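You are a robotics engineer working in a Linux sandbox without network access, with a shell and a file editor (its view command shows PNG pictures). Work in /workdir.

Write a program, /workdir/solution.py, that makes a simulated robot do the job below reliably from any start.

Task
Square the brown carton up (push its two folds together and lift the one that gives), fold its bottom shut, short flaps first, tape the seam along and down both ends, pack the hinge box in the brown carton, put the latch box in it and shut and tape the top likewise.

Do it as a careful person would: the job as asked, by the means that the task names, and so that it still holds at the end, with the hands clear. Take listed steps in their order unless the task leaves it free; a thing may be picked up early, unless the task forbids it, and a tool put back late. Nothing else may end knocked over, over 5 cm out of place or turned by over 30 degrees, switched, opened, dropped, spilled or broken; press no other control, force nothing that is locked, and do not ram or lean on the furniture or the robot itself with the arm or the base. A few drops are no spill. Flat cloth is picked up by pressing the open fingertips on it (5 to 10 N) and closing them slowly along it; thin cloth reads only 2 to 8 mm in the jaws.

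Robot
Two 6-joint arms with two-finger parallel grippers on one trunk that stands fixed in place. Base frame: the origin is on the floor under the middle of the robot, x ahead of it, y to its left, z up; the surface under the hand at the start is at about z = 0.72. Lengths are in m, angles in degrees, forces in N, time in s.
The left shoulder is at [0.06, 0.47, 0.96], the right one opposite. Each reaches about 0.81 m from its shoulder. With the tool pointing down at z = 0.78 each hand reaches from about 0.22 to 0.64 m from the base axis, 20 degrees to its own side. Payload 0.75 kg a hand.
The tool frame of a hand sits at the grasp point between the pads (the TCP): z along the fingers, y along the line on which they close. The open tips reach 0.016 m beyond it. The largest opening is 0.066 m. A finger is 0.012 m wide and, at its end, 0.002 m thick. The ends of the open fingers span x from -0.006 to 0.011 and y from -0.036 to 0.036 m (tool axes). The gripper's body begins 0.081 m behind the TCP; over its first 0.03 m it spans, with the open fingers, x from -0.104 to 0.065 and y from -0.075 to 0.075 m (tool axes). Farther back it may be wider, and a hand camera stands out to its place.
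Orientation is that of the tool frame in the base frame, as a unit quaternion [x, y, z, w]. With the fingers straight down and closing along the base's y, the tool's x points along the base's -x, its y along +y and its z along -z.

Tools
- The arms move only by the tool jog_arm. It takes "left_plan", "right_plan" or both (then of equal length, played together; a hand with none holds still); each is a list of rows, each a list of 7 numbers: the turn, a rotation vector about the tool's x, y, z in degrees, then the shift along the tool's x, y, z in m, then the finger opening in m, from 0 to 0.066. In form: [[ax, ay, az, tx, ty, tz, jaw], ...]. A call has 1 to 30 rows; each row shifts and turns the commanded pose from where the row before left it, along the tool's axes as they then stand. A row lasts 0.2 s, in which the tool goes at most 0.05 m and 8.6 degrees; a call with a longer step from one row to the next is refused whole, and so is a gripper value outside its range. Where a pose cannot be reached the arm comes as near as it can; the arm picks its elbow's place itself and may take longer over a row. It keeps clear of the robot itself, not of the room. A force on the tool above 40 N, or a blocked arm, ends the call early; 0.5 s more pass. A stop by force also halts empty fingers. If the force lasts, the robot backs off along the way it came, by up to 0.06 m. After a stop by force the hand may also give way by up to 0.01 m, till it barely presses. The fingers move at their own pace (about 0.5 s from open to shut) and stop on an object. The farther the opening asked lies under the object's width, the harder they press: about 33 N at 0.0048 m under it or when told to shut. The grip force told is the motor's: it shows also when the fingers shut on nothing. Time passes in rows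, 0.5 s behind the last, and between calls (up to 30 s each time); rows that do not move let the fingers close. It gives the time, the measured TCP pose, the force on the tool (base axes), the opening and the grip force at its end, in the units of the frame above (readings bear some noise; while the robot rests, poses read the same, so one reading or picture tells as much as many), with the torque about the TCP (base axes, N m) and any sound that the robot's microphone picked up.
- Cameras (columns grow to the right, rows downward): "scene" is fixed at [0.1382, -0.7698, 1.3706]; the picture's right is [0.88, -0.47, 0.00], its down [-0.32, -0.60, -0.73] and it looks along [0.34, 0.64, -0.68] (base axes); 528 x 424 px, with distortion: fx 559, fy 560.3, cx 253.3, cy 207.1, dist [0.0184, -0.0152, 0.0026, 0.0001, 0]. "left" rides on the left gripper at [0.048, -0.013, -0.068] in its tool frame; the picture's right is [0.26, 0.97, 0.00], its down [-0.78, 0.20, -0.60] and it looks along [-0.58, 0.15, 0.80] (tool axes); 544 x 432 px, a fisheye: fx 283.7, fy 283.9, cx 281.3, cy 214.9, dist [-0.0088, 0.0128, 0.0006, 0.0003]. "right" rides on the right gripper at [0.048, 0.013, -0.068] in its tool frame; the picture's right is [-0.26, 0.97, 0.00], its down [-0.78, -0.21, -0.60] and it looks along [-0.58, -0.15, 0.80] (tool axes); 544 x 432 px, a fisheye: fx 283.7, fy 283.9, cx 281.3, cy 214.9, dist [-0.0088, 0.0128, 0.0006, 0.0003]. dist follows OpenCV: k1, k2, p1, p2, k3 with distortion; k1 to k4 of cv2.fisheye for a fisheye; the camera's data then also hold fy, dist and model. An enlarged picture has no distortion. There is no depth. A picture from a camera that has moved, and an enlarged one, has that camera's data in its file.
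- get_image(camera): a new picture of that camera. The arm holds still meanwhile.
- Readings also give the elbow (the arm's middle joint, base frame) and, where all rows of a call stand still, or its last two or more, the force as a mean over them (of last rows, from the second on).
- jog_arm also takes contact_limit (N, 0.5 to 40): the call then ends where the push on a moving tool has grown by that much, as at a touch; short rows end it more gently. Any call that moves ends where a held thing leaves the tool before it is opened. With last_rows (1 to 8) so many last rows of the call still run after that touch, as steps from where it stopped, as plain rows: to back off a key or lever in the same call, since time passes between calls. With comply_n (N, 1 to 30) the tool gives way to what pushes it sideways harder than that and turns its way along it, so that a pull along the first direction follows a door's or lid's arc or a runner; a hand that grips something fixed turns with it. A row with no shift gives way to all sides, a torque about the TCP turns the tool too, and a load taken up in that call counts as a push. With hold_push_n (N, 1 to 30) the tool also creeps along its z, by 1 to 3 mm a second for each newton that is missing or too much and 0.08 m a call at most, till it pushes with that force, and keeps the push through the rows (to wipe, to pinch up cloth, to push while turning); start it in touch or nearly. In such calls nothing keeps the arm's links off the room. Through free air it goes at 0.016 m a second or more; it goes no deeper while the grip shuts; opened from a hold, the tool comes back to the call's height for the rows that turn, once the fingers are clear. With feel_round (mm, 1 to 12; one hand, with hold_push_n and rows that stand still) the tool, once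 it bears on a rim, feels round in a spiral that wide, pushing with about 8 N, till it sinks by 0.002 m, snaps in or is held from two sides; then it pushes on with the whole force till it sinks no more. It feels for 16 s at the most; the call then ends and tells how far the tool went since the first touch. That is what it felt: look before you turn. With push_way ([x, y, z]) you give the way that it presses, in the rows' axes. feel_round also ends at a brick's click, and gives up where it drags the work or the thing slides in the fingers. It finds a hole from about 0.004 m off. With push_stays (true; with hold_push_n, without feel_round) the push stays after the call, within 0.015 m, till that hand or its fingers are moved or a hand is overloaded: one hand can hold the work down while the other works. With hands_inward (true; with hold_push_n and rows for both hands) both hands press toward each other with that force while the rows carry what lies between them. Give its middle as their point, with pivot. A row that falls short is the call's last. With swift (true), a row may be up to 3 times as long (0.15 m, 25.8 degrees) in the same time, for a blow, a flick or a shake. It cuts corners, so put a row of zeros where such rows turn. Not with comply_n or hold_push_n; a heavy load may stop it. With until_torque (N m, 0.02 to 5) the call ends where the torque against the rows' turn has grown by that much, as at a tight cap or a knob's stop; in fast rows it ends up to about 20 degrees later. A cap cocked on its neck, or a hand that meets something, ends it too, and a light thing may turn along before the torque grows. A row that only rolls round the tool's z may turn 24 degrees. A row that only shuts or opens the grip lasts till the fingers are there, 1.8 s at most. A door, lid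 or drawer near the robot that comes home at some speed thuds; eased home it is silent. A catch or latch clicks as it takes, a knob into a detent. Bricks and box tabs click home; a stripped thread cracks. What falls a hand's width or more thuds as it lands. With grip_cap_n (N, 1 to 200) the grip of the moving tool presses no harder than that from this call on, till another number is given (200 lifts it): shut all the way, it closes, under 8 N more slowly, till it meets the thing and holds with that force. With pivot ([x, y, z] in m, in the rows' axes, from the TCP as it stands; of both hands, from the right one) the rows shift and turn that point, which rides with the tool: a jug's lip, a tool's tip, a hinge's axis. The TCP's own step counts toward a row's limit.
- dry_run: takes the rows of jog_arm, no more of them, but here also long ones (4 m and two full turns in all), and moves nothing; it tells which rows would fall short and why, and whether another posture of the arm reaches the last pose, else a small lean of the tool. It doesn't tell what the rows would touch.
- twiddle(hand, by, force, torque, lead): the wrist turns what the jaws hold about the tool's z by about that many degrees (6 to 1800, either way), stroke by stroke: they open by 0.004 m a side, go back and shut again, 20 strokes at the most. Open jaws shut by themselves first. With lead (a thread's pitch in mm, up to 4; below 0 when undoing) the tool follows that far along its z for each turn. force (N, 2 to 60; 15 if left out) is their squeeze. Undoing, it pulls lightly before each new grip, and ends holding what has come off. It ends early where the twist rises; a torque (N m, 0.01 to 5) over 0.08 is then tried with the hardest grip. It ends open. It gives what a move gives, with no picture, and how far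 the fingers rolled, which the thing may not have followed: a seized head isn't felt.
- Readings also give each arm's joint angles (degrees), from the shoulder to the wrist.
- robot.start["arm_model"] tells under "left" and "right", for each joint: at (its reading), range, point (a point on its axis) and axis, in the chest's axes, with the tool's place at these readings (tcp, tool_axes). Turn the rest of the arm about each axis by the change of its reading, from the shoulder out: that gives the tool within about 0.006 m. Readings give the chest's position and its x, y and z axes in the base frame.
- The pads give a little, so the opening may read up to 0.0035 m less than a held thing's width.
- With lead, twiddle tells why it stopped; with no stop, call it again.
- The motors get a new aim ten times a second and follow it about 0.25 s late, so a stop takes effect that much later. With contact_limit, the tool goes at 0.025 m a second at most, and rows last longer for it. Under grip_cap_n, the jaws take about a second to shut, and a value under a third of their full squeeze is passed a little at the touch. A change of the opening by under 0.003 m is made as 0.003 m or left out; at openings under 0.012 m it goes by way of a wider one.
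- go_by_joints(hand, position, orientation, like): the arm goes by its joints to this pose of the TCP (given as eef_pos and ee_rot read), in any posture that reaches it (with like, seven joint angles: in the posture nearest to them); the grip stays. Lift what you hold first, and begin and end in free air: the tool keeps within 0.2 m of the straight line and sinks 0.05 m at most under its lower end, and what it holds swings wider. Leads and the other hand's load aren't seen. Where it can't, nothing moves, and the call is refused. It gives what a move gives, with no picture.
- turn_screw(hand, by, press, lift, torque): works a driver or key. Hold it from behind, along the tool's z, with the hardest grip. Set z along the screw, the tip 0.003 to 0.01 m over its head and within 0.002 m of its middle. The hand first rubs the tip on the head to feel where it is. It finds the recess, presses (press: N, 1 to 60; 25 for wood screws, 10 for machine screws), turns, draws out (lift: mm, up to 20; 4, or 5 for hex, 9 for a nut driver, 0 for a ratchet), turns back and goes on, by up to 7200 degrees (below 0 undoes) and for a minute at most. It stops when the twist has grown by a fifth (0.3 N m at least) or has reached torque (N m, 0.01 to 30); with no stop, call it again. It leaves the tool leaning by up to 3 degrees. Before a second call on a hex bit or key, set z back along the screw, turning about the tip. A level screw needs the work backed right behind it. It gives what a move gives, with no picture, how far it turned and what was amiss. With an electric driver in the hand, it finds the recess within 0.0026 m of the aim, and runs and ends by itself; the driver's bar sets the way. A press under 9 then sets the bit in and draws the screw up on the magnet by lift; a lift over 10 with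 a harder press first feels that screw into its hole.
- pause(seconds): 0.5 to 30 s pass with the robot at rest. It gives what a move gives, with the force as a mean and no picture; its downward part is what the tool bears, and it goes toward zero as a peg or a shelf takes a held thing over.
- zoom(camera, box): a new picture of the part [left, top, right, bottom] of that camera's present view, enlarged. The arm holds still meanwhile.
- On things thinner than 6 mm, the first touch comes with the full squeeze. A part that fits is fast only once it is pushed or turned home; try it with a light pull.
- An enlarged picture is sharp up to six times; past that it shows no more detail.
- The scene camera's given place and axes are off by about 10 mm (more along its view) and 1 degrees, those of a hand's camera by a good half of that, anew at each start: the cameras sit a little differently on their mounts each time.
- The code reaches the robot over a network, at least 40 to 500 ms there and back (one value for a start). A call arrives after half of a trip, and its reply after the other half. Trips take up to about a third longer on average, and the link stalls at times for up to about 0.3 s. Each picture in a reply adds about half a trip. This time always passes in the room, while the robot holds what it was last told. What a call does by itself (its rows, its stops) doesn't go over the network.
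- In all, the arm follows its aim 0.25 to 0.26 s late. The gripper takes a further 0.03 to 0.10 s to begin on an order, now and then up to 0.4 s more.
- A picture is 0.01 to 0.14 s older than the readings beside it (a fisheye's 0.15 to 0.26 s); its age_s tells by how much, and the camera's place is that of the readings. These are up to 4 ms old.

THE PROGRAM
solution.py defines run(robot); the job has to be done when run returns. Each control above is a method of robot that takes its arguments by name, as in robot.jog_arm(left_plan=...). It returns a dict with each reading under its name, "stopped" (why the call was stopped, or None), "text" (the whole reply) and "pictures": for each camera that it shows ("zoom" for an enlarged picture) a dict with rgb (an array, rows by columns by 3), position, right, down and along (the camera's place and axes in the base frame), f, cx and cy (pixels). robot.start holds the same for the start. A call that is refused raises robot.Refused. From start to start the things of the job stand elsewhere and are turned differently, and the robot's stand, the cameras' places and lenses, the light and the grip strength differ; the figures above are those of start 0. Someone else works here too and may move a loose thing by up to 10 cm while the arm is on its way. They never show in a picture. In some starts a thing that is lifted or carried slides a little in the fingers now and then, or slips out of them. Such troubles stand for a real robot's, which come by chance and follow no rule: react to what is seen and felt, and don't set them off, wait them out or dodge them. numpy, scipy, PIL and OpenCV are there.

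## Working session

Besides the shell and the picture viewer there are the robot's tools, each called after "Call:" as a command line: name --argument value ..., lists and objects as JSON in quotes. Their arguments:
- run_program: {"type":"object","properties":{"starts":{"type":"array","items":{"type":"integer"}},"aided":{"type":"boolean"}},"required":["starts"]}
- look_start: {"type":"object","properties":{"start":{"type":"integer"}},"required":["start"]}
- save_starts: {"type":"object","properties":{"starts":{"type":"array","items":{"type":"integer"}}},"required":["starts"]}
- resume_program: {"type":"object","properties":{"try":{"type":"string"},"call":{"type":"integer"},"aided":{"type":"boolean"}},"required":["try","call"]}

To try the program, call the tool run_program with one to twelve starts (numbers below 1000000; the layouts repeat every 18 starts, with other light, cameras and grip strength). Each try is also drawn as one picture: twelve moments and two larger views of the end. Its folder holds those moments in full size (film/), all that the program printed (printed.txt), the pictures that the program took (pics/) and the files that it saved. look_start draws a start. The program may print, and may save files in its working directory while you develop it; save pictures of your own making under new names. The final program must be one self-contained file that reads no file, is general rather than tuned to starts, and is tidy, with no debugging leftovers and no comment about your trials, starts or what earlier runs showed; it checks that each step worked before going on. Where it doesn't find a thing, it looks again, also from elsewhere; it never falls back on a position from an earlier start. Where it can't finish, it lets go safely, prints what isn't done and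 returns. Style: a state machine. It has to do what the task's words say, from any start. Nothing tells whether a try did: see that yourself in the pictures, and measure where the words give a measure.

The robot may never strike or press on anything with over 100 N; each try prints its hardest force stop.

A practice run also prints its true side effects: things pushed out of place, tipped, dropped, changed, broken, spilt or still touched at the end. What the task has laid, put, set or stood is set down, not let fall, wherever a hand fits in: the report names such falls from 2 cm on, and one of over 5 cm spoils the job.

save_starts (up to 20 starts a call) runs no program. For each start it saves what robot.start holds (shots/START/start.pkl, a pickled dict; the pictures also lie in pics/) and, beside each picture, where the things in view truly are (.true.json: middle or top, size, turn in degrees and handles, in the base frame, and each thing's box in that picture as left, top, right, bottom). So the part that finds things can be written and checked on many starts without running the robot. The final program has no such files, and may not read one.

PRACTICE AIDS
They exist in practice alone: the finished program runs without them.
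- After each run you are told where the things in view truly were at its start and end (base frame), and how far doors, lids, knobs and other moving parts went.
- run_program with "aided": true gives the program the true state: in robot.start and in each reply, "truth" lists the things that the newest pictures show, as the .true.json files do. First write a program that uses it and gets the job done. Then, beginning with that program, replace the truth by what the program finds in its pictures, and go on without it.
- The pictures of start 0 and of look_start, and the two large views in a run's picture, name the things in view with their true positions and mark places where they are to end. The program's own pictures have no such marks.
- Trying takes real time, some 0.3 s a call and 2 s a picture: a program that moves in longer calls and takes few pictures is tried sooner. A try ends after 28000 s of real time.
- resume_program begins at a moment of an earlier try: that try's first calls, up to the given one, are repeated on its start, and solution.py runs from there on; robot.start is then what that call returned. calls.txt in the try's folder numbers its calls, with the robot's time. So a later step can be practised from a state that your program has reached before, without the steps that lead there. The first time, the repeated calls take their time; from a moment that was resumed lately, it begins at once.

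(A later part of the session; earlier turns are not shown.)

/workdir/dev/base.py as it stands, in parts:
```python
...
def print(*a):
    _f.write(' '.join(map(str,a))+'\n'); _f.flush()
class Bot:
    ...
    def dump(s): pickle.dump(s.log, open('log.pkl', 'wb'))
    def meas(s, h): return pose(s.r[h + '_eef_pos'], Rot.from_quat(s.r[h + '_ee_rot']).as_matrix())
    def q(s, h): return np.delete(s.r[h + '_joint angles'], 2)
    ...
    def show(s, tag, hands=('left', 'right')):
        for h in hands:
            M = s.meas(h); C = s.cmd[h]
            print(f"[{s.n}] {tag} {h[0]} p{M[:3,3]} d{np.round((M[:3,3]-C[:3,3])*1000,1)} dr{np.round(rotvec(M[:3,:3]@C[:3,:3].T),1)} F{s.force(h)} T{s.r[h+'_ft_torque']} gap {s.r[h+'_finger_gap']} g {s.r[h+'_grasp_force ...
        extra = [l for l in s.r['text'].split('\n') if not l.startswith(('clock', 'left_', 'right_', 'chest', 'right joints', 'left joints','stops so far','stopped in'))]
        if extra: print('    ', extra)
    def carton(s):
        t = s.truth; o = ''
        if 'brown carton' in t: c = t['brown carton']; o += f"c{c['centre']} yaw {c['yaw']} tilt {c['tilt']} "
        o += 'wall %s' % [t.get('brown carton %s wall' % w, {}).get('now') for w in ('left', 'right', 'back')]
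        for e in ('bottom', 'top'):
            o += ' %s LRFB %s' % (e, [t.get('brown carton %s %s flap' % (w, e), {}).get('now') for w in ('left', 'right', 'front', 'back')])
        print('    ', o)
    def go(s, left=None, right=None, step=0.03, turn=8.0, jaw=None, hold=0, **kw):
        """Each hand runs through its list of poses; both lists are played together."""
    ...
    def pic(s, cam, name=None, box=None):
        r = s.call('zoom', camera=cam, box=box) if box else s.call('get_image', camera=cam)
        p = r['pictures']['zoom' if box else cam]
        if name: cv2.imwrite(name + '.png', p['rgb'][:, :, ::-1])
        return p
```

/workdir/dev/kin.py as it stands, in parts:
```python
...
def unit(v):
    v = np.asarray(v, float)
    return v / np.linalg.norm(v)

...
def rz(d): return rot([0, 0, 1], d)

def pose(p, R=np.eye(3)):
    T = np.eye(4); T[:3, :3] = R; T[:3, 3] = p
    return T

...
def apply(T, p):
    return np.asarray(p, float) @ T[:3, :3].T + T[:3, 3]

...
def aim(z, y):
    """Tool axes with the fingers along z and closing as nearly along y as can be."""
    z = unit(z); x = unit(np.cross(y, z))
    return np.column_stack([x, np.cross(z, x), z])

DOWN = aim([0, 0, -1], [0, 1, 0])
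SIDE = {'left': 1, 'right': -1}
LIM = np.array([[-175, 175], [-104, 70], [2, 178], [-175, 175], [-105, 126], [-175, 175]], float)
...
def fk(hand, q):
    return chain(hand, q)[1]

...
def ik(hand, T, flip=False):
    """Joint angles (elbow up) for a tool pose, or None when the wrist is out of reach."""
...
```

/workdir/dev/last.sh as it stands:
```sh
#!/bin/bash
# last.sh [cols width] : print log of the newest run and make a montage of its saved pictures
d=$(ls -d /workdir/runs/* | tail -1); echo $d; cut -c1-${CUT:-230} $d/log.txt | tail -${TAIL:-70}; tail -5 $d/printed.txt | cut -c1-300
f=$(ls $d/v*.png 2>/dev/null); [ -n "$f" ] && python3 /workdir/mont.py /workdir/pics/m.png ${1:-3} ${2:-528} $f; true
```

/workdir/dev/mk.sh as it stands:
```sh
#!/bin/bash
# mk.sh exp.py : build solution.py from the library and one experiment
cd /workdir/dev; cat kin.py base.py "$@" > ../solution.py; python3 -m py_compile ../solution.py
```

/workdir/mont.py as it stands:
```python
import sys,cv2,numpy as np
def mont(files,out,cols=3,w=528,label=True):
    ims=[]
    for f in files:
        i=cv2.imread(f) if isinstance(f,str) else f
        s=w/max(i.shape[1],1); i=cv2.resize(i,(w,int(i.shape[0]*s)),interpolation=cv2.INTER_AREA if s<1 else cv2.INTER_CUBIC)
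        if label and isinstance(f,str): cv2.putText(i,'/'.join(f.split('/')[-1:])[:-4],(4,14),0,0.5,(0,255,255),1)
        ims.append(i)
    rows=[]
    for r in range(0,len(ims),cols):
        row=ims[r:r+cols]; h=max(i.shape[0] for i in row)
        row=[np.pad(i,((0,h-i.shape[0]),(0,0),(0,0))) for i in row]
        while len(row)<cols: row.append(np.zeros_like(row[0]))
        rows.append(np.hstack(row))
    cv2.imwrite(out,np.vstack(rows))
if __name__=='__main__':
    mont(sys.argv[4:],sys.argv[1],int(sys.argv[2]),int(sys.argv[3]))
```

```bash
/workdir/dev/last.sh 4 480
```

```text
/workdir/runs/005_start0
[1] portrait l p[0.4206 0.1278 0.9108] d[ 0.6 -2.2 10.8] dr[-0.6 -0.2 -0.1] F[ 0.1 -0.7  4.4] T[0.27, 0.18, 0.0] gap 0.066 g 0.0 q[43.4 30.9 73.8  0.3 74.7 43.2] 
[1] portrait r p[ 0.358  -0.102   0.9827] d[-2.  -2.   2.7] dr[ 0.  -0.5 -0.4] F[-8.6 -3.4  0. ] T[-0.18, -0.14, -0.13] gap 0.066 g 0.1 q[  32.6    9.3  116.2   84.    48.9 -115.8] 
[3] portrait l p[0.4209 0.1288 0.9071] d[ 0.9 -1.2  7.1] dr[-0.6 -0.2  0.2] F[-2.9  2.1  2.4] T[-0.14, -0.06, 0.06] gap 0.0 g 25.6 q[ 43.3  31.   74.4   0.3  74.1 -46.7] 
[3] portrait r p[ 0.3589 -0.1017  0.9833] d[-1.1 -1.7  3.3] dr[ 0.4 -0.4 -0.3] F[-6.9 -3.4  2. ] T[-0.17, -0.12, -0.18] gap 0.066 g 0.1 q[  32.5    9.5  116.    84.2   49.1 -116. ] 
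[6] low l p[0.3214 0.0073 0.7569] d[1.4 1.  5.6] dr[-0.1 -0.4 -0. ] F[-5.4  7.8  6.5] T[-0.04, 0.07, -0.12] gap 0.0501 g 0.0 q[  51.    41.5  104.    97.1   26.4 -128. ] 
[6] low r p[ 0.3213 -0.4273  0.7548] d[1.3 4.  3.5] dr[ 0.9 -0.4 -0.2] F[-5.4  0.4  5.4] T[0.2, 0.1, 0.11] gap 0.0501 g 0.0 q[ -21.2   31.4  134.7   58.4   52.1 -164.1] 
[7] low l p[0.3221 0.0072 0.7476] d[2.1 0.9 6.3] dr[-0.  -0.4  0.2] F[-5.4  6.7  7.3] T[0.06, -0.08, -0.02] gap 0.0501 g 0.1 q[  51.    43.   103.4   99.    26.5 -130. ] 
[7] low r p[ 0.3212 -0.4261  0.7448] d[1.2 5.2 3.5] dr[ 1.  -0.4 -0.2] F[-4.9  1.7  6.5] T[0.28, 0.05, 0.09] gap 0.0501 g 0.2 q[ -21.    33.6  134.3   59.8   51.1 -166. ] 
[8] low l p[0.3224 0.0064 0.7431] d[2.4 0.1 6.8] dr[-0.1 -0.4  0.2] F[-5.3  8.5  5.6] T[0.04, -0.08, -0.03] gap 0.0501 g 0.1 q[  51.    43.8  103.1  100.1   26.5 -131.1] 
[8] low r p[ 0.3221 -0.4267  0.7434] d[2.1 4.6 7.1] dr[ 1.1 -0.4 -0.3] F[-8.2 -2.5 23.8] T[-0.43, 0.55, 0.27] gap 0.0504 g 1.4 q[ -21.1   34.   134.1   60.    51.1 -166.2] 
[9] low l p[0.3221 0.0065 0.7393] d[2.1 0.2 7. ] dr[-0.  -0.5  0.4] F[-5.6  6.4  6.7] T[0.1, -0.08, -0.03] gap 0.0501 g 0.0 q[  51.    44.3  102.9  100.9   26.5 -131.9] 
[9] low r p[ 0.3225 -0.4271  0.7432] d[ 2.5  4.2 10.9] dr[ 1.5 -0.3 -0.6] F[-12.7  -4.3  36.2] T[-0.52, 0.9, 0.43] gap 0.051 g 2.5 q[ -21.3   34.2  134.    60.1   51.4 -166.1] 
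[13] in l p[0.3227 0.0038 0.7399] d[0. 0. 0.] dr[0. 0. 0.] F[ 1.6 -3.1 -0.7] T[-0.08, 0.03, 0.09] gap 0.0501 g 0.2 q[  51.2   44.5  102.4  100.5   26.5 -131.4] stopped in row 2 (right hand): the force on the tool passed its limit 
[13] in r p[ 0.3221 -0.427   0.7432] d[0. 0. 0.] dr[0. 0. 0.] F[-1.7 -2.5  4.1] T[-0.3, 0.19, 0.01] gap 0.0501 g 0.1 q[ -21.3   34.3  133.9   59.9   51.5 -165.6] stopped in row 2 (right hand): the force on the tool passed its limi
     c[0.32, -0.135, 0.722] yaw -90.0 tilt 0 wall [2.0, 2.0, 178.0] bottom LRFB [0.0, -0.0, 0.0, 0.0] top LRFB [0.0, -0.0, 0.0, 0.0]
[14] in l p[0.3222 0.0045 0.7395] d[-0.5  0.7 -0.4] dr[ 0.3  0.2 -0.1] F[-0.7  0.6 -0.8] T[-0.2, 0.14, -0.08] gap 0.0501 g 0.0 q[  51.2   44.5  102.4  100.1   26.5 -130.9] stopped in row 6 (right hand): the force on the tool passe
[14] in r p[ 0.3244 -0.4243  0.7439] d[0. 0. 0.] dr[0. 0. 0.] F[1.6 0.9 0.3] T[-0.25, 0.01, -0.02] gap 0.0498 g 0.1 q[ -20.5   33.4  134.7   61.8   50.1 -166.7] stopped in row 6 (right hand): the force on the tool passed its limit
     c[0.32, -0.135, 0.722] yaw -90.0 tilt 0 wall [2.0, 2.0, 178.0] bottom LRFB [0.0, -0.0, 0.0, 0.0] top LRFB [0.0, -0.0, 0.0, 0.0]
[16] arc15 l p[0.3222 0.0044 0.7396] d[-0.5  0.6 -0.3] dr[ 0.2  0.2 -0.1] F[-0.3  1.4 -0.7] T[-0.14, 0.1, -0.07] gap 0.0501 g 0.1 q[  51.2   44.5  102.4  100.    26.5 -130.8] 
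[16] arc15 r p[ 0.3178 -0.3919  0.7649] d[-2.2 -1.5 -4.1] dr[ 0.3  0.4 -0.1] F[  5.9  -1.9 -10. ] T[0.01, -0.04, 0.08] gap 0.0501 g 0.1 q[ -13.9   28.1  137.9   63.8   50.2 -161.7] 
     c[0.32, -0.135, 0.722] yaw -90.0 tilt 0 wall [2.0, 2.0, 178.0] bottom LRFB [0.0, -0.0, 0.0, 0.0] top LRFB [0.0, -0.0, 0.0, 0.0]
[17] arc30 l p[0.3223 0.0043 0.7397] d[-0.4  0.5 -0.2] dr[ 0.2  0.2 -0.1] F[-0.9  1.7 -0.7] T[-0.15, 0.1, -0.07] gap 0.0501 g 0.1 q[  51.2   44.5  102.4  100.    26.4 -130.8] 
[17] arc30 r p[ 0.3194 -0.3801  0.7981] d[-0.6 -2.8 -4.2] dr[ 0.2  0.6 -0.1] F[ 6.1 -0.7 -9.8] T[-0.26, -0.12, -0.14] gap 0.0501 g 0.0 q[ -11.2   20.4  139.1   61.2   52.3 -153.5] 
     c[0.32, -0.135, 0.722] yaw -90.0 tilt 0 wall [2.0, 2.0, 178.0] bottom LRFB [0.0, -0.0, 0.0, 0.0] top LRFB [0.0, -0.0, 0.0, 0.0]
[18] arc45 l p[0.3224 0.0042 0.7397] d[-0.3  0.4 -0.2] dr[ 0.2  0.2 -0.1] F[-1.1  1.3 -0.6] T[-0.12, 0.1, -0.05] gap 0.0501 g 0.0 q[  51.2   44.5  102.3  100.    26.4 -130.8] 
[18] arc45 r p[ 0.3201 -0.3582  0.8275] d[ 0.1 -2.2 -3.4] dr[ 0.   0.6 -0.1] F[ 7.1 -0.3 -7.8] T[-0.22, -0.19, -0.17] gap 0.0501 g 0.0 q[  -6.4   13.8  139.6   60.7   53.5 -145.7] 
     c[0.32, -0.135, 0.722] yaw -90.0 tilt 0 wall [2.0, 2.0, 178.0] bottom LRFB [0.0, -0.0, 0.0, 0.0] top LRFB [0.0, -0.0, 0.0, 0.0]
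[19] arc60 l p[0.3225 0.0041 0.7398] d[-0.2  0.3 -0.1] dr[ 0.2  0.2 -0.1] F[-1.1  0.3  0. ] T[-0.08, 0.08, -0.04] gap 0.0501 g 0.1 q[  51.2   44.5  102.3  100.    26.4 -130.8] 
[19] arc60 r p[ 0.3177 -0.3298  0.8491] d[-2.3 -1.9 -3.7] dr[0.1 0.9 0.4] F[ 6.4 -1.7 -7.1] T[0.14, 0.11, 0.21] gap 0.0501 g 0.1 q[  -0.2    9.   139.9   61.7   53.4 -138.8] 
     c[0.32, -0.135, 0.722] yaw -90.0 tilt 0 wall [2.0, 2.0, 178.0] bottom LRFB [0.0, -0.0, 0.0, 0.0] top LRFB [0.0, -0.0, 0.0, 0.0]
[20] arc75 l p[0.3225 0.0041 0.7398] d[-0.2  0.3 -0.1] dr[ 0.3  0.1 -0. ] F[-0.2  1.8  0.7] T[-0.09, 0.08, -0.03] gap 0.0501 g 0.0 q[  51.2   44.5  102.3  100.    26.4 -130.8] 
[20] arc75 r p[ 0.3133 -0.2967  0.8598] d[-6.7 -1.8 -6.8] dr[-0.3  1.4  0.4] F[ 0.7 -1.2 -7.7] T[0.13, 0.18, 0.26] gap 0.0501 g 0.1 q[   7.2    6.6  139.7   64.1   51.1 -132.8] 
     c[0.32, -0.135, 0.722] yaw -90.0 tilt 0 wall [2.0, 2.0, 178.0] bottom LRFB [0.0, -0.0, 0.0, 0.0] top LRFB [0.0, -0.0, 0.0, 0.0]
[21] arc85 l p[0.3227 0.0037 0.7396] d[ 0.  -0.1 -0.3] dr[ 0.3  0.1 -0. ] F[-1.   1.7 -1.2] T[-0.05, 0.04, -0.02] gap 0.0501 g 0.1 q[  51.2   44.5  102.3  100.    26.4 -130.8] 
[21] arc85 r p[ 0.3142 -0.2745  0.8632] d[-5.8 -3.2 -7.6] dr[-0.5  1.4  0.3] F[-0.1 -1.6 -6. ] T[0.11, 0.14, 0.23] gap 0.0501 g 0.1 q[  12.1    6.4  138.7   66.2   49.  -129.8] 
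     c[0.32, -0.135, 0.722] yaw -90.0 tilt 0 wall [2.0, 2.0, 178.0] bottom LRFB [0.0, -0.0, 0.0, 0.0] top LRFB [0.0, -0.0, 0.0, 0.0]
     c[0.32, -0.135, 0.722] yaw -90.0 tilt 0 wall [2.0, 2.0, 178.0] bottom LRFB [0.0, -0.0, 0.0, 0.0] top LRFB [0.0, -0.0, 0.0, 0.0]
     c[0.32, -0.135, 0.722] yaw -90.0 tilt 0 wall [2.0, 2.0, 178.0] bottom LRFB [0.0, -0.0, 0.0, 0.0] top LRFB [0.0, -0.0, 0.0, 0.0]
```

View /workdir/pics/m.png

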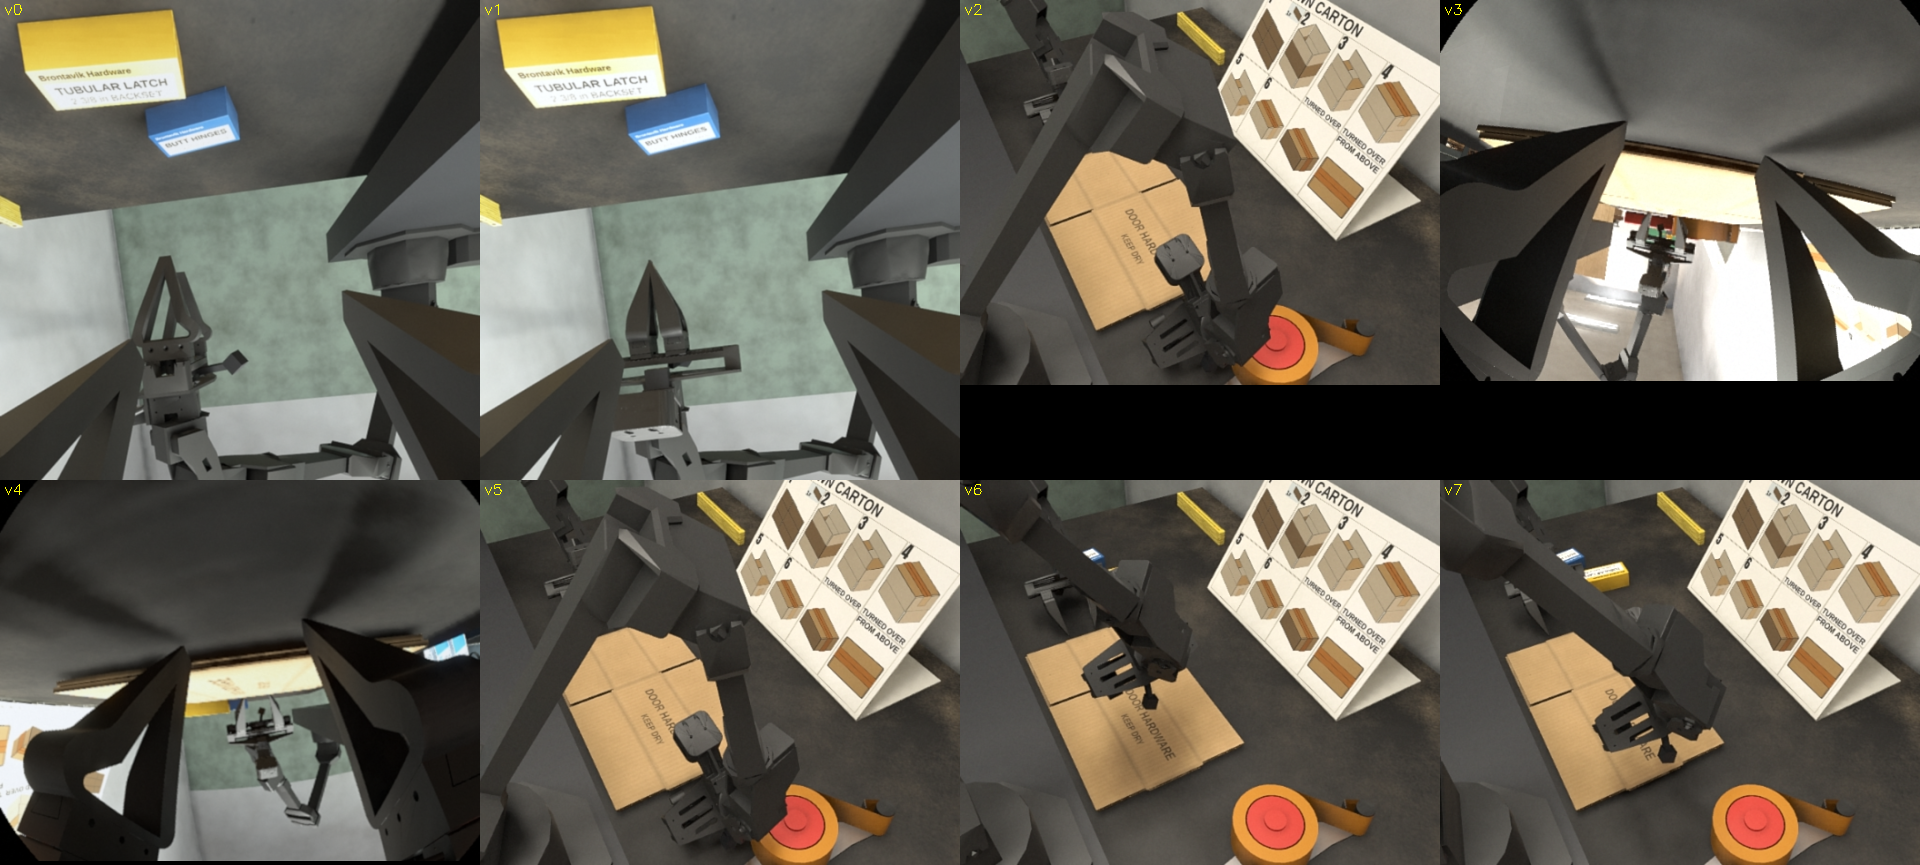

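```bash
cd /workdir/dev && cat > cam.py <<'EOF'
class Cam:
    """A picture with its camera: world points to pixels and back."""
    def __init__(s, p, T=None):
        s.rgb = p.get('rgb'); s.f = p['f']; s.fy = p.get('fy', p['f']); s.cx = p['cx']; s.cy = p['cy']
        s.model = p.get('model', 'plain'); s.k = np.asarray(p.get('dist', np.zeros(5)), float)
        u, _, v = np.linalg.svd(np.column_stack([p['right'], p['down'], p['along']]))
        s.told = pose(p['position'], u @ v)
        s.T = s.told if T is None else T
    def pix(s, P, T=None):
        T = s.T if T is None else T
        c = (np.asarray(P, float) - T[:3, 3]) @ T[:3, :3]
        x, y, z = c[..., 0], c[..., 1], c[..., 2]; k = s.k
        if s.model == 'fisheye':
            r = np.maximum(np.hypot(x, y), 1e-9); t = np.arctan2(r, z); t2 = t * t
            d = t * (1 + t2 * (k[0] + t2 * (k[1] + t2 * (k[2] + t2 * k[3])))) / r
            x, y = x * d, y * d
        else:
            z = np.maximum(z, 1e-3); x, y = x / z, y / z
            if s.model == 'radial':
                r2 = np.minimum(x * x + y * y, 1.5); d = 1 + r2 * (k[0] + r2 * (k[1] + r2 * k[4]))
                x, y = x * d + 2 * k[2] * x * y + k[3] * (r2 + 2 * x * x), y * d + k[2] * (r2 + 2 * y * y) + 2 * k[3] * x * y
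        return np.stack([s.f * x + s.cx, s.fy * y + s.cy], -1)
    def ray(s, uv):
        uv = np.asarray(uv, float); k = s.k
        x, y = (uv[..., 0] - s.cx) / s.f, (uv[..., 1] - s.cy) / s.fy
        if s.model == 'fisheye':
            d = np.maximum(np.hypot(x, y), 1e-9); t = d.copy()
            for _ in range(6):
                t2 = t * t; t = d / (1 + t2 * (k[0] + t2 * (k[1] + t2 * (k[2] + t2 * k[3]))))
            c = np.stack([x / d * np.sin(t), y / d * np.sin(t), np.cos(t)], -1)
        else:
            if s.model == 'radial':
                x0, y0 = x, y
                for _ in range(5):
                    r2 = x * x + y * y; d = 1 + r2 * (k[0] + r2 * (k[1] + r2 * k[4]))
                    x, y = (x0 - 2 * k[2] * x * y - k[3] * (r2 + 2 * x * x)) / d, (y0 - k[2] * (r2 + 2 * y * y) - 2 * k[3] * x * y) / d
            c = np.stack([x, y, np.ones_like(x)], -1); c = c / np.linalg.norm(c, axis=-1, keepdims=True)
        return c @ s.T[:3, :3].T
    def on_level(s, uv, z):
        d = s.ray(uv); o = s.T[:3, 3]
        return o + d * ((z - o[2]) / np.minimum(d[..., 2], -1e-3))[..., None]

def nudge(T, d):
    """The pose T shifted by d[:3] (m) and turned by d[3:] (degrees), both in base axes."""
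    return pose(T[:3, 3] + d[:3], Rot.from_rotvec(d[3:6], degrees=True).as_matrix() @ T[:3, :3])
EOF
cat > lib.py <<'EOF'
import json,pickle,cv2,glob,sys,itertools
exec(open('/workdir/dev/kin.py').read()); exec(open('/workdir/dev/cam.py').read())
np.set_printoptions(precision=4,suppress=True,linewidth=170)
def loadcam(f):
    p=json.load(open(f[:-4]+'.json')); p['rgb']=cv2.imread(f)[:,:,::-1].copy(); return Cam(p)
def corners(c,size,yaw):
    return np.array(c)+np.array(list(itertools.product([-.5,.5],repeat=3)))*size@rz(yaw).T
EOF
python3 -c "
from lib import *
for s in (0,2):
 for c in ['scene','right','left']:
  cam=loadcam(f'../shots/{s}/pics/000_{c}.png')
  for t in json.load(open(f'../shots/{s}/pics/000_{c}.true.json'))['things']:
    if 'box' in t and 'size' in t:
      u=cam.pix(corners(t['centre'],t['size'],t['yaw'])); print(s,c,t['name'],t['box'],np.r_[u.min(0),u.max(0)].round(1))
L=pickle.load(open('../runs/005_start0/log.pkl','rb'))
for n,kw,r,c in L: print(n,kw.get('camera'),len(r['truth']),sum('box' in t for t in r['truth']))
" | head -60
```

```text
0 scene hinge box [108, 74, 160, 111] [114.   89.8 166.1 126.7]
0 scene latch box [144, 90, 208, 130] [149.3 105.5 213.9 145.4]
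0 scene leaflet [272, -15, 530, 266] [277.1 -17.7 579.3 284.3]
0 right hinge box [476, 66, 532, 144] [491.9  59.3 528.4 123.5]
0 right latch box [420, 91, 483, 176] [442.1  88.1 484.1 167.5]
0 right leaflet [164, 215, 418, 390] [147.1 216.6 463.7 420.1]
0 left brown carton [40, -36, 196, 99] [ 49.6   0.8 202.2  75.2]
0 left hinge box [327, 86, 385, 162] [332.  101.3 385.7 177.1]
0 left latch box [238, 95, 301, 194] [240.9 105.8 305.7 203.2]
0 left leaflet [-44, 218, 204, 426] [-88.  182.8 189.1 419.5]
2 scene brown carton [215, 223, 268, 260] [217.3 206.8 280.2 267.3]
2 scene hinge box [189, 279, 223, 301] [191.1 286.2 225.9 308.5]
2 scene latch box [146, 234, 183, 257] [143.3 240.7 185.6 264. ]
2 scene red tape gun [290, 136, 356, 193] [274.6 133.4 368.8 212.8]
2 scene leaflet [111, 73, 255, 216] [104.5  72.7 258.3 226.8]
2 right hinge box [488, -67, 566, 14] [511.1 -85.3 578.  -11.3]
2 right latch box [505, 70, 579, 145] [525.4  65.2 588.7 131. ]
2 right red tape gun [65, 64, 219, 248] [ 55.6  48.5 251.7 288.1]
2 right leaflet [279, 163, 531, 444] [291.  166.7 648.7 447.2]
2 left brown carton [160, 46, 204, 116] [ 64.1  54.3 199.6 155.6]
2 left hinge box [241, -2, 330, 76] [252.2   7.8 332.9  86.2]
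2 left latch box [231, 144, 314, 216] [229.9 148.6 309.3 223.1]
2 left red tape gun [-42, 58, 30, 168] [-56.1  58.7  31.4 218.4]
2 left leaflet [43, 222, 251, 411] [-22.5 213.4 239.4 415. ]
jog_arm None 16 0
zoom right 16 0
jog_arm None 16 0
zoom right 16 0
jog_arm None 16 0
jog_arm None 16 0
jog_arm None 16 0
jog_arm None 16 0
jog_arm None 16 0
get_image scene 16 0
get_image left 16 0
get_image right 16 0
jog_arm None 16 0
jog_arm None 16 0
get_image scene 16 0
jog_arm None 16 0
jog_arm None 16 0
jog_arm None 16 0
jog_arm None 16 0
jog_arm None 16 0
jog_arm None 16 0
get_image scene 16 0
jog_arm None 16 0
pause None 16 0
get_image scene 16 0
```

```bash
cd /workdir/dev && cat >> base.py <<'EOF'
def at(p, R, local=(0, 0, 0.016)):
    """Tool pose that puts a point of the tool at p."""
    return pose(np.array(p, float) - R @ np.array(local, float), R)
def shift(T, d): return pose(T[:3, 3] + d, T[:3, :3])
EOF
cat > e2.py <<'EOF'
def run(robot):
    b = Bot(robot)
    RL=aim([0,-1,-1],[1,0,0]); RR=aim([0,0.5,-1],[0,1,0.5])
    x=0.32; toe=(0.011,0,0.016)
    b.go(left=at([x,0.0,0.85],RL,toe),right=at([x,-0.41,0.85],RR),jaw={'left':0.05,'right':0.0})
    b.go(left=at([x,0.0,0.74],RL,toe),right=at([x,-0.41,0.74],RR),step=0.02); b.show('low')
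    b.go(left=at([x,0.0,0.70],RL,toe),step=0.004,contact_limit=6); b.show('touch',['left'])
    b.cmd['left']=b.meas('left')
    b.go(right=at([x,-0.41,0.70],RR),step=0.004,contact_limit=6); b.show('touch',['right'])
    b.pic('left','v0'); b.pic('right','v1')
    b.go(left=shift(b.cmd['left'],[0,0,0.003]),right=shift(b.cmd['right'],[0,0,0.003]),hold=1); b.show('up')
    b.go(left=shift(b.cmd['left'],[0,-0.02,0.0]),step=0.004); b.show('in'); b.carton()
    way=RR.T@[0,1,0]
    b.go(right=b.cmd['right'],hold=10,hold_push_n=6,push_way=list(map(float,way))); b.show('push'); b.carton()
    b.pic('left','v2'); b.pic('right','v3')
    for i in range(2):
        b.go(right=shift(b.cmd['right'],[0,0,0.02]),step=0.003,hold_push_n=6,push_way=list(map(float,way))); b.show('lift'); b.carton()
    b.pic('scene','v5')
    b.dump()
EOF
./mk.sh e2.py
```

```text
(no output)
```

Call:
run_program --starts '[0]' --aided true

```text
start 0: the program ran to its end; ended at 21 s after 14 calls; force stops 0; side effects: none; picture: runs/006_start0/film.png
truly, at the start (base frame, m): brown carton middle [0.32, -0.135, 0.722], turned -90.0 degrees; hinge box middle [0.394, 0.201, 0.734], turned -170.0 degrees; brown carton inside top [0.28, -0.135, 0.798], turned -90.0 degrees; latch box middle [0.444, 0.1, 0.737], turned 175.0 degrees; brown carton left wall middle [0.32, -0.1, 0.728], turned to 2.0 degrees (shut 90.0, open 0.0); brown carton left top flap middle [0.4, -0.1, 0.728], turned to 0.0 degrees (shut 90.0, open 0.0); brown carton left bottom flap middle [0.24, -0.1, 0.728], turned to 0.0 degrees (shut 90.0, open 0.0); brown carton front top flap middle [0.404, -0.135, 0.722], turned to 0.0 degrees (shut 90.0, open 0.0); brown carton front bottom flap middle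 [0.236, -0.135, 0.722], turned to 0.0 degrees (shut 90.0, open 0.0); brown carton back wall middle [0.32, -0.285, 0.731], turned to 178.0 degrees (shut 90.0, open 0.0); brown carton back top flap middle [0.404, -0.285, 0.731], turned to 0.0 degrees (shut 90.0, open 0.0); brown carton back bottom flap middle [0.236, -0.285, 0.731], turned to 0.0 degrees (shut 90.0, open 0.0); brown carton right wall middle [0.32, -0.32, 0.724], turned to 2.0 degrees (shut 90.0, open 0.0); brown carton right top flap middle [0.4, -0.32, 0.724], turned to -0.0 degrees (shut 90.0, open 0.0); brown carton right bottom flap middle [0.24, -0.32, 0.724], turned to -0.0 degrees (shut 90.0, open 0.0); leaflet middle [0.699, -0.21, 0.853], turned -90.0 degrees
truly, at the end (base frame, m): brown carton middle [0.32, -0.135, 0.722], turned -90.0 degrees; hinge box middle [0.394, 0.201, 0.734], turned -170.0 degrees; brown carton inside top [0.28, -0.135, 0.798], turned -90.0 degrees; latch box middle [0.444, 0.1, 0.737], turned 175.0 degrees; brown carton right wall middle [0.32, -0.32, 0.724], turned to 2.0 degrees (shut 90.0, open 0.0); brown carton left wall middle [0.32, -0.1, 0.728], turned to 2.0 degrees (shut 90.0, open 0.0); brown carton back wall middle [0.32, -0.285, 0.731], turned to 178.0 degrees (shut 90.0, open 0.0); brown carton right bottom flap middle [0.24, -0.32, 0.724], turned to -0.0 degrees (shut 90.0, open 0.0); brown carton left bottom flap middle [0.24, -0.1, 0.728], turned to 0.0 degrees (shut 90.0, open 0.0); brown carton right top flap middle [0.4, -0.32, 0.724], turned to -0.0 degrees (shut 90.0, open 0.0); brown carton left top flap middle [0.4, -0.1, 0.728], turned to 0.0 degrees (shut 90.0, open 0.0); brown carton back bottom flap middle [0.236, -0.285, 0.731],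 turned to 0.0 degrees (shut 90.0, open 0.0); brown carton back top flap middle [0.404, -0.285, 0.731], turned to 0.0 degrees (shut 90.0, open 0.0); brown carton front bottom flap middle [0.236, -0.135, 0.722], turned to 0.0 degrees (shut 90.0, open 0.0); brown carton front top flap middle [0.404, -0.135, 0.722], turned to 0.0 degrees (shut 90.0, open 0.0); red tape gun middle [0.354, -0.556, 0.749], turned 10.0 degrees
truly, parts that move: brown carton left wall turns from 90 (shut) to 0 (open) degrees: 2 at the start, 2 to 2 on the way, 2 at the end; brown carton left top flap turns from 90 (shut) to 0 (open) degrees: 0 at the start, 0 to 0 on the way, 0 at the end; brown carton left bottom flap turns from 90 (shut) to 0 (open) degrees: 0 at the start, 0 to 0 on the way, 0 at the end; brown carton front top flap turns from 90 (shut) to 0 (open) degrees: 0 at the start, 0 to 0 on the way, 0 at the end; brown carton front bottom flap turns from 90 (shut) to 0 (open) degrees: 0 at the start, 0 to 0 on the way, 0 at the end; brown carton back wall turns from 90 (shut) to 0 (open) degrees: 178 at the start, 178 to 178 on the way, 178 at the end; brown carton back top flap turns from 90 (shut) to 0 (open) degrees: 0 at the start, 0 to 0 on the way, 0 at the end; brown carton back bottom flap turns from 90 (shut) to 0 (open) degrees: 0 at the start, 0 to 0 on the way, 0 at the end
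```

```bash
/workdir/dev/last.sh 3 480
```

```text
/workdir/runs/006_start0
[2] low l p[0.3191 0.0044 0.7662] d[-0.9  0.9  7.1] dr[-0.4 -0.2 -0.3] F[-5.6  6.8  5.4] T[-0.12, 0.11, -0.21] gap 0.0501 g 0.1 q[  51.3   40.3  103.9   95.    26.6 -125.4] 
[2] low r p[ 0.3229 -0.4128  0.7586] d[2.9 4.4 4.3] dr[ 1.1 -0.9  0. ] F[-0.7 -1.4  5.7] T[0.19, 0.14, 0.09] gap 0.0 g 26.3 q[ -7.8  21.  139.7  53.8  34.9 -57.1] 
[3] touch l p[0.3213 0.0044 0.7391] d[0. 0. 0.] dr[0. 0. 0.] F[ 0.7 -1.6 -1. ] T[-0.2, 0.16, 0.08] gap 0.0497 g 0.1 q[  51.2   44.6  102.6  101.2   26.8 -131.3] stopped in row 9 (left hand): the force on the tool changed by as muc
[4] touch r p[ 0.3215 -0.4124  0.7524] d[0. 0. 0.] dr[0. 0. 0.] F[-0.8  0.7 -4.6] T[-0.22, -0.12, -0.12] gap 0.0 g 25.6 q[ -7.9  22.4 139.7  55.3  34.4 -58.9] stopped in row 4 (right hand): the force on the tool changed by as much
[7] up l p[0.3208 0.0048 0.7389] d[-0.5  0.4 -3.2] dr[0.1 0.6 0.1] F[ 2.6 -2.8 -3.7] T[-0.17, 0.12, -0.02] gap 0.0498 g 0.1 q[  51.2   44.6  102.6  100.3   26.7 -129.9] 
[7] up r p[ 0.3188 -0.413   0.7523] d[-2.7 -0.6 -3.1] dr[-0.4  0.9 -0.1] F[ 0.4 -0.4 -7.7] T[-0.13, -0.07, -0.09] gap 0.0 g 25.6 q[ -7.8  22.4 139.7  53.8  34.6 -57. ] 
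[8] in l p[ 0.3222 -0.0149  0.7482] d[0.9 0.7 6.1] dr[-0.5 -0.2 -0.2] F[-4.2  6.6  5.9] T[-0.07, 0.12, -0.19] gap 0.0501 g 0.1 q[  52.7   44.9   99.2   96.9   25.6 -125.2] 
[8] in r p[ 0.3192 -0.413   0.7525] d[-2.3 -0.6 -2.9] dr[-0.4  0.8 -0. ] F[ 0.7 -0.2 -8.7] T[-0.13, -0.05, -0.07] gap 0.0 g 26.0 q[ -7.8  22.4 139.6  53.8  34.6 -57. ] 
     c[0.32, -0.135, 0.722] yaw -90.0 tilt 0 wall [2.0, 2.0, 178.0] bottom LRFB [0.0, -0.0, 0.0, 0.0] top LRFB [0.0, -0.0, 0.0, 0.0]
[9] push l p[ 0.3223 -0.0156  0.7482] d[1.  0.  6.1] dr[-0.6 -0.3 -0.1] F[-2.5  5.3  7. ] T[-0.06, 0.03, -0.14] gap 0.0501 g 0.1 q[  52.7   44.9   99.    97.1   25.5 -125.4] 
[9] push r p[ 0.3214 -0.3872  0.7541] d[-0.1 25.2 -1.3] dr[-0.   0.6  0.1] F[ 6.3 -1.1 -6.5] T[0.21, 0.1, 0.16] gap 0.0 g 25.7 q[ -2.3  22.1 139.8  58.   33.4 -55.9] 
     c[0.32, -0.135, 0.722] yaw -90.0 tilt 0 wall [2.0, 2.0, 178.0] bottom LRFB [0.0, -0.0, 0.0, 0.0] top LRFB [0.0, -0.0, 0.0, 0.0]
[12] lift l p[ 0.3225 -0.016   0.7482] d[ 1.2 -0.4  6.1] dr[-0.6 -0.4 -0.2] F[-3.9  6.2  4.8] T[-0.05, 0.07, -0.05] gap 0.0501 g 0.1 q[  52.7   45.    98.9   97.1   25.5 -125.4] 
[12] lift r p[ 0.3228 -0.371   0.7731] d[ 1.3 41.4 -2.3] dr[-0.4  0.4 -0.3] F[ 7.  -0.4 -9.1] T[-0.19, -0.17, -0.13] gap 0.0 g 26.1 q[  1.5  17.6 140.1  55.3  34.1 -48.1] 
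     c[0.32, -0.135, 0.722] yaw -90.0 tilt 0 wall [2.0, 2.0, 178.0] bottom LRFB [0.0, -0.0, 0.0, 0.0] top LRFB [0.0, -0.0, 0.0, 0.0]
[13] lift l p[ 0.3226 -0.0162  0.7482] d[ 1.3 -0.6  6.1] dr[-0.6 -0.4 -0.2] F[-3.9  4.5  4.1] T[-0.05, 0.06, -0.03] gap 0.0501 g 0.1 q[  52.7   45.    98.9   97.1   25.5 -125.4] 
[13] lift r p[ 0.3198 -0.3535  0.7927] d[-1.7 58.9 -2.7] dr[-0.5  0.8 -0.3] F[ 2.1 -0.5 -8.4] T[-0.18, -0.22, -0.16] gap 0.0 g 25.7 q[  5.5  13.3 140.2  52.1  35.5 -39.9] 
     c[0.32, -0.135, 0.722] yaw -90.0 tilt 0 wall [2.0, 2.0, 178.0] bottom LRFB [0.0, -0.0, 0.0, 0.0] top LRFB [0.0, -0.0, 0.0, 0.0]
```

View /workdir/pics/m.png

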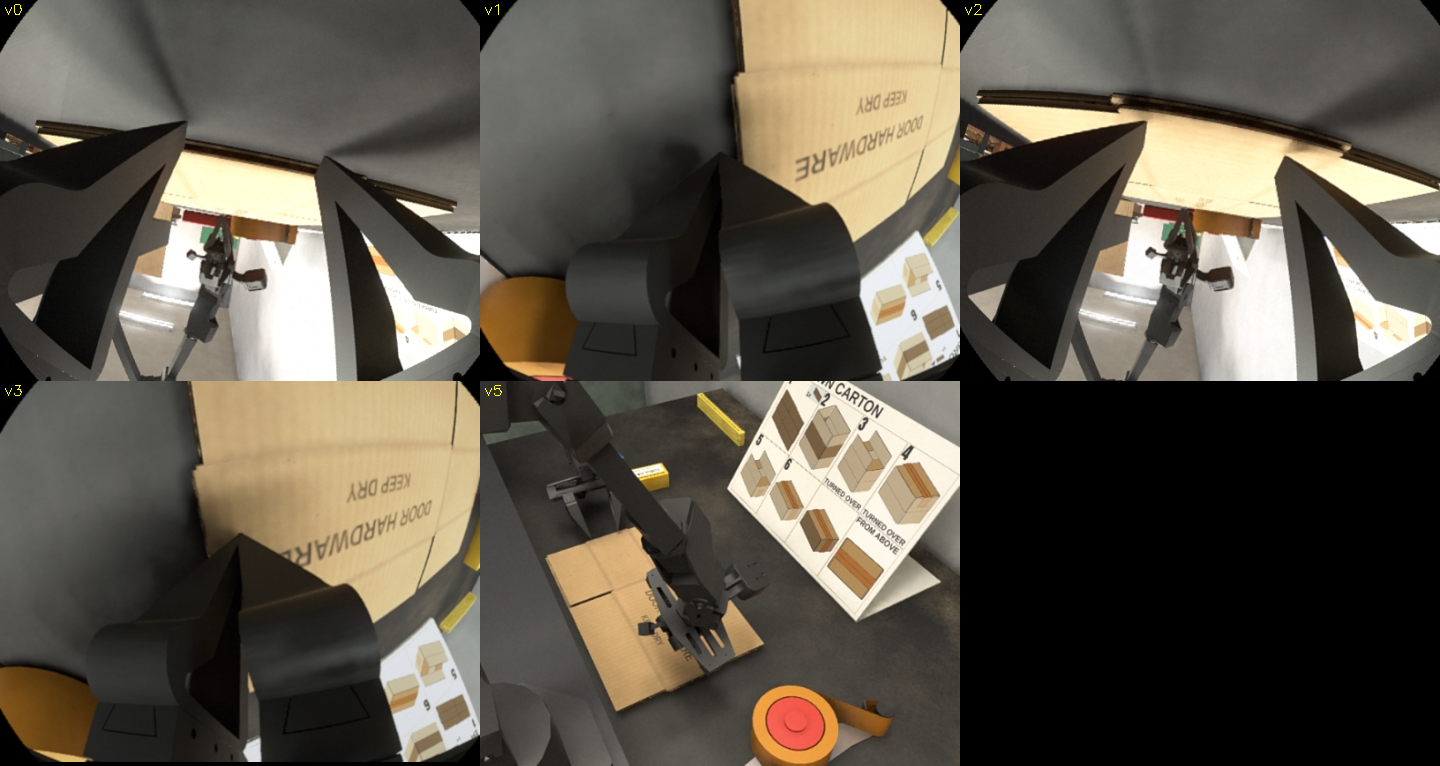

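```bash
cd /workdir/dev && cat > tour.py <<'EOF'
CAM={h:pose([0.048,-0.013*s,-0.068],np.column_stack([[0.26*s,0.97,0],[-0.78,0.2*s,-0.6],[-0.58,0.15*s,0.8]])) for h,s in SIDE.items()}
def body_pts(T):
    return apply(T,[[x,y,z] for x,y,z in [(0,0.036,0.016),(0,-0.036,0.016),(-0.104,0,-0.085),(-0.104,0,-0.125),(0.065,0,-0.07),(0,0.075,-0.081),(0,-0.075,-0.081),(0,0,-0.2)]])
def tour(h,centre,n,rng,q0):
    out=[]; q=q0
    while len(out)<n:
        for tries in range(100000):
            qn=q+rng.uniform(-1,1,6)*[35,35,35,70,50,90]
            if (qn<LIM[:,0]+12).any() or (qn>LIM[:,1]-12).any() or qn[4]<12 or abs(qn[3])>120: continue
            ok=True
            for t in np.linspace(0.1,1,10):
                P=body_pts(fk(h,q+(qn-q)*t))
                if P[:,2].min()<0.82 or P[:,0].max()>0.57 or (P[:,0].min()<0.22 and P[:,2].min()<0.9) or P[:,0].min()<0.15 or P[:,2].max()>1.3 or (P[:,1]*SIDE[h]).min()<-0.25: ok=False;break
            if not ok: continue
            C=fk(h,qn)@CAM[h]; v=unit(centre-C[:3,3]); vc=C[:3,:3].T@v
            if vc[2]<0.85 or vc[1]>0.1 or v[2]>-0.45 or np.linalg.norm(centre-C[:3,3])>0.55: continue
            break
        out.append([fk(h,q+(qn-q)*t) for t in np.linspace(0.1,1,10)]); q=qn
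    return out
def run(robot):
    b=Bot(robot); rng=np.random.default_rng(int(b.r['left_eef_pos'][0]*1e4))
    c=b.truth['brown carton back wall']['centre']; centre=np.array(c)+[0,0.075,0]
    park={h:pose([0.33,0.45*s,1.0],DOWN) for h,s in SIDE.items()}
    b.go(left=park['left'])
    for h in ('right','left'):
        for path in tour(h,centre,22,rng,ik(h,b.cmd[h])):
            b.go(**{h:path}); b.pic(h)
        b.go(**{h:[fk(h,b.q(h)+(ik(h,park[h])-b.q(h))*t) for t in np.linspace(0.1,1,10)]})
    b.pic('scene')
    b.dump()
EOF
./mk.sh tour.py
```

```text
(no output)
```

Call:
run_program --starts '[0,14]' --aided true

```text
start 0: the program ran to its end; ended at 164 s after 92 calls; force stops 0; side effects: none; picture: runs/007_start0/film.png
truly, at the start (base frame, m): brown carton middle [0.32, -0.135, 0.722], turned -90.0 degrees; hinge box middle [0.394, 0.201, 0.734], turned -170.0 degrees; brown carton inside top [0.28, -0.135, 0.798], turned -90.0 degrees; latch box middle [0.444, 0.1, 0.737], turned 175.0 degrees; brown carton left wall middle [0.32, -0.1, 0.728], turned to 2.0 degrees (shut 90.0, open 0.0); brown carton left top flap middle [0.4, -0.1, 0.728], turned to 0.0 degrees (shut 90.0, open 0.0); brown carton left bottom flap middle [0.24, -0.1, 0.728], turned to 0.0 degrees (shut 90.0, open 0.0); brown carton front top flap middle [0.404, -0.135, 0.722], turned to 0.0 degrees (shut 90.0, open 0.0); brown carton front bottom flap middle [0.236, -0.135, 0.722], turned to 0.0 degrees (shut 90.0, open 0.0); brown carton back wall middle [0.32, -0.285, 0.731], turned to 178.0 degrees (shut 90.0, open 0.0); brown carton back top flap middle [0.404, -0.285, 0.731], turned to 0.0 degrees (shut 90.0, open 0.0); brown carton back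 bottom flap middle [0.236, -0.285, 0.731], turned to 0.0 degrees (shut 90.0, open 0.0); brown carton right wall middle [0.32, -0.32, 0.724], turned to 2.0 degrees (shut 90.0, open 0.0); brown carton right top flap middle [0.4, -0.32, 0.724], turned to -0.0 degrees (shut 90.0, open 0.0); brown carton right bottom flap middle [0.24, -0.32, 0.724], turned to -0.0 degrees (shut 90.0, open 0.0); leaflet middle [0.699, -0.21, 0.853], turned -90.0 degrees
truly, at the end (base frame, m): brown carton middle [0.32, -0.135, 0.722], turned -90.0 degrees; hinge box middle [0.394, 0.201, 0.734], turned -170.0 degrees; brown carton inside top [0.28, -0.135, 0.798], turned -90.0 degrees; latch box middle [0.444, 0.1, 0.737], turned 175.0 degrees; red tape gun middle [0.354, -0.556, 0.749], turned 10.0 degrees; brown carton right wall middle [0.32, -0.32, 0.724], turned to 2.0 degrees (shut 90.0, open 0.0); brown carton right top flap middle [0.4, -0.32, 0.724], turned to -0.0 degrees (shut 90.0, open 0.0); brown carton back wall middle [0.32, -0.285, 0.731], turned to 178.0 degrees (shut 90.0, open 0.0); brown carton right bottom flap middle [0.24, -0.32, 0.724], turned to -0.0 degrees (shut 90.0, open 0.0); brown carton back top flap middle [0.404, -0.285, 0.731], turned to 0.0 degrees (shut 90.0, open 0.0); brown carton back bottom flap middle [0.236, -0.285, 0.731], turned to 0.0 degrees (shut 90.0, open 0.0); brown carton front top flap middle [0.404, -0.135, 0.722], turned to 0.0 degrees (shut 90.0, open 0.0); brown carton front bottom flap middle [0.236, -0.135, 0.722], turned to 0.0 degrees (shut 90.0, open 0.0); brown carton left wall middle [0.32, -0.1, 0.728], turned to 2.0 degrees (shut 90.0, open 0.0); brown carton left top flap middle [0.4, -0.1, 0.728], turned to 0.0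 degrees (shut 90.0, open 0.0)
truly, parts that move: brown carton left wall turns from 90 (shut) to 0 (open) degrees: 2 at the start, 2 to 2 on the way, 2 at the end; brown carton left top flap turns from 90 (shut) to 0 (open) degrees: 0 at the start, 0 to 0 on the way, 0 at the end; brown carton left bottom flap turns from 90 (shut) to 0 (open) degrees: 0 at the start, 0 to 0 on the way, 0 at the end; brown carton front top flap turns from 90 (shut) to 0 (open) degrees: 0 at the start, 0 to 0 on the way, 0 at the end; brown carton front bottom flap turns from 90 (shut) to 0 (open) degrees: 0 at the start, 0 to 0 on the way, 0 at the end; brown carton back wall turns from 90 (shut) to 0 (open) degrees: 178 at the start, 178 to 178 on the way, 178 at the end; brown carton back top flap turns from 90 (shut) to 0 (open) degrees: 0 at the start, 0 to 0 on the way, 0 at the end; brown carton back bottom flap turns from 90 (shut) to 0 (open) degrees: 0 at the start, 0 to 0 on the way, 0 at the end

start 14: the program ran to its end; ended at 196 s after 92 calls; force stops 0; side effects: none; picture: runs/007_start14/film.png
truly, at the start (base frame, m): brown carton middle [0.387, -0.128, 0.722], turned -86.0 degrees; hinge box middle [0.328, 0.206, 0.734], turned 45.0 degrees; brown carton inside top [0.348, -0.131, 0.798], turned -86.0 degrees; latch box middle [0.457, 0.115, 0.737], turned 118.0 degrees; brown carton back wall middle [0.397, -0.278, 0.731], turned to 178.0 degrees (shut 90.0, open 0.0); brown carton back top flap middle [0.481, -0.272, 0.731], turned to 0.0 degrees (shut 90.0, open 0.0); brown carton back bottom flap middle [0.313, -0.283, 0.731], turned to 0.0 degrees (shut 90.0, open 0.0); brown carton front top flap middle [0.471, -0.123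, 0.722], turned to 0.0 degrees (shut 90.0, open 0.0); brown carton left wall middle [0.385, -0.093, 0.728], turned to 2.0 degrees (shut 90.0, open 0.0); brown carton left top flap middle [0.465, -0.088, 0.728], turned to 0.0 degrees (shut 90.0, open 0.0); brown carton front bottom flap middle [0.304, -0.134, 0.722], turned to 0.0 degrees (shut 90.0, open 0.0); brown carton left bottom flap middle [0.305, -0.098, 0.728], turned to 0.0 degrees (shut 90.0, open 0.0); red tape gun middle [0.502, -0.526, 0.749], turned 20.0 degrees; leaflet middle [0.786, -0.133, 0.853], turned -93.0 degrees
truly, at the end (base frame, m): brown carton middle [0.387, -0.128, 0.722], turned -86.0 degrees; hinge box middle [0.328, 0.206, 0.734], turned 45.0 degrees; brown carton inside top [0.348, -0.131, 0.798], turned -86.0 degrees; latch box middle [0.457, 0.115, 0.737], turned 118.0 degrees; brown carton back bottom flap middle [0.313, -0.283, 0.731], turned to 0.0 degrees (shut 90.0, open 0.0); brown carton back wall middle [0.397, -0.278, 0.731], turned to 178.0 degrees (shut 90.0, open 0.0); red tape gun middle [0.502, -0.526, 0.749], turned 20.0 degrees; brown carton back top flap middle [0.481, -0.272, 0.731], turned to 0.0 degrees (shut 90.0, open 0.0); brown carton front bottom flap middle [0.304, -0.134, 0.722], turned to 0.0 degrees (shut 90.0, open 0.0); brown carton left bottom flap middle [0.305, -0.098, 0.728], turned to 0.0 degrees (shut 90.0, open 0.0); brown carton left wall middle [0.385, -0.093, 0.728], turned to 2.0 degrees (shut 90.0, open 0.0); brown carton front top flap middle [0.471, -0.123, 0.722], turned to 0.0 degrees (shut 90.0, open 0.0)
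truly, parts that move: brown carton back wall turns from 90 (shut) to 0 (open) degrees: 178 at the start, 178 to 178 on the way, 178 at the end; brown carton back top flap turns from 90 (shut) to 0 (open) degrees: 0 at the start, 0 to 0 on the way, 0 at the end; brown carton back bottom flap turns from 90 (shut) to 0 (open) degrees: 0 at the start, 0 to 0 on the way, 0 at the end; brown carton front top flap turns from 90 (shut) to 0 (open) degrees: 0 at the start, 0 to 0 on the way, 0 at the end; brown carton left wall turns from 90 (shut) to 0 (open) degrees: 2 at the start, 2 to 2 on the way, 2 at the end; brown carton left top flap turns from 90 (shut) to 0 (open) degrees: 0 at the start, 0 to 0 on the way, 0 at the end; brown carton front bottom flap turns from 90 (shut) to 0 (open) degrees: 0 at the start, 0 to 0 on the way, 0 at the end; brown carton left bottom flap turns from 90 (shut) to 0 (open) degrees: 0 at the start, 0 to 0 on the way, 0 at the end
```

```bash
cd /workdir; ls runs; d=runs/007_start0; python3 mont.py pics/m.png 8 240 $(ls $d/pics/*.png | tail -n +4)
```

```text
002_start1
003_start0
004_start0
005_start0
006_start0
007_start0
007_start14
```

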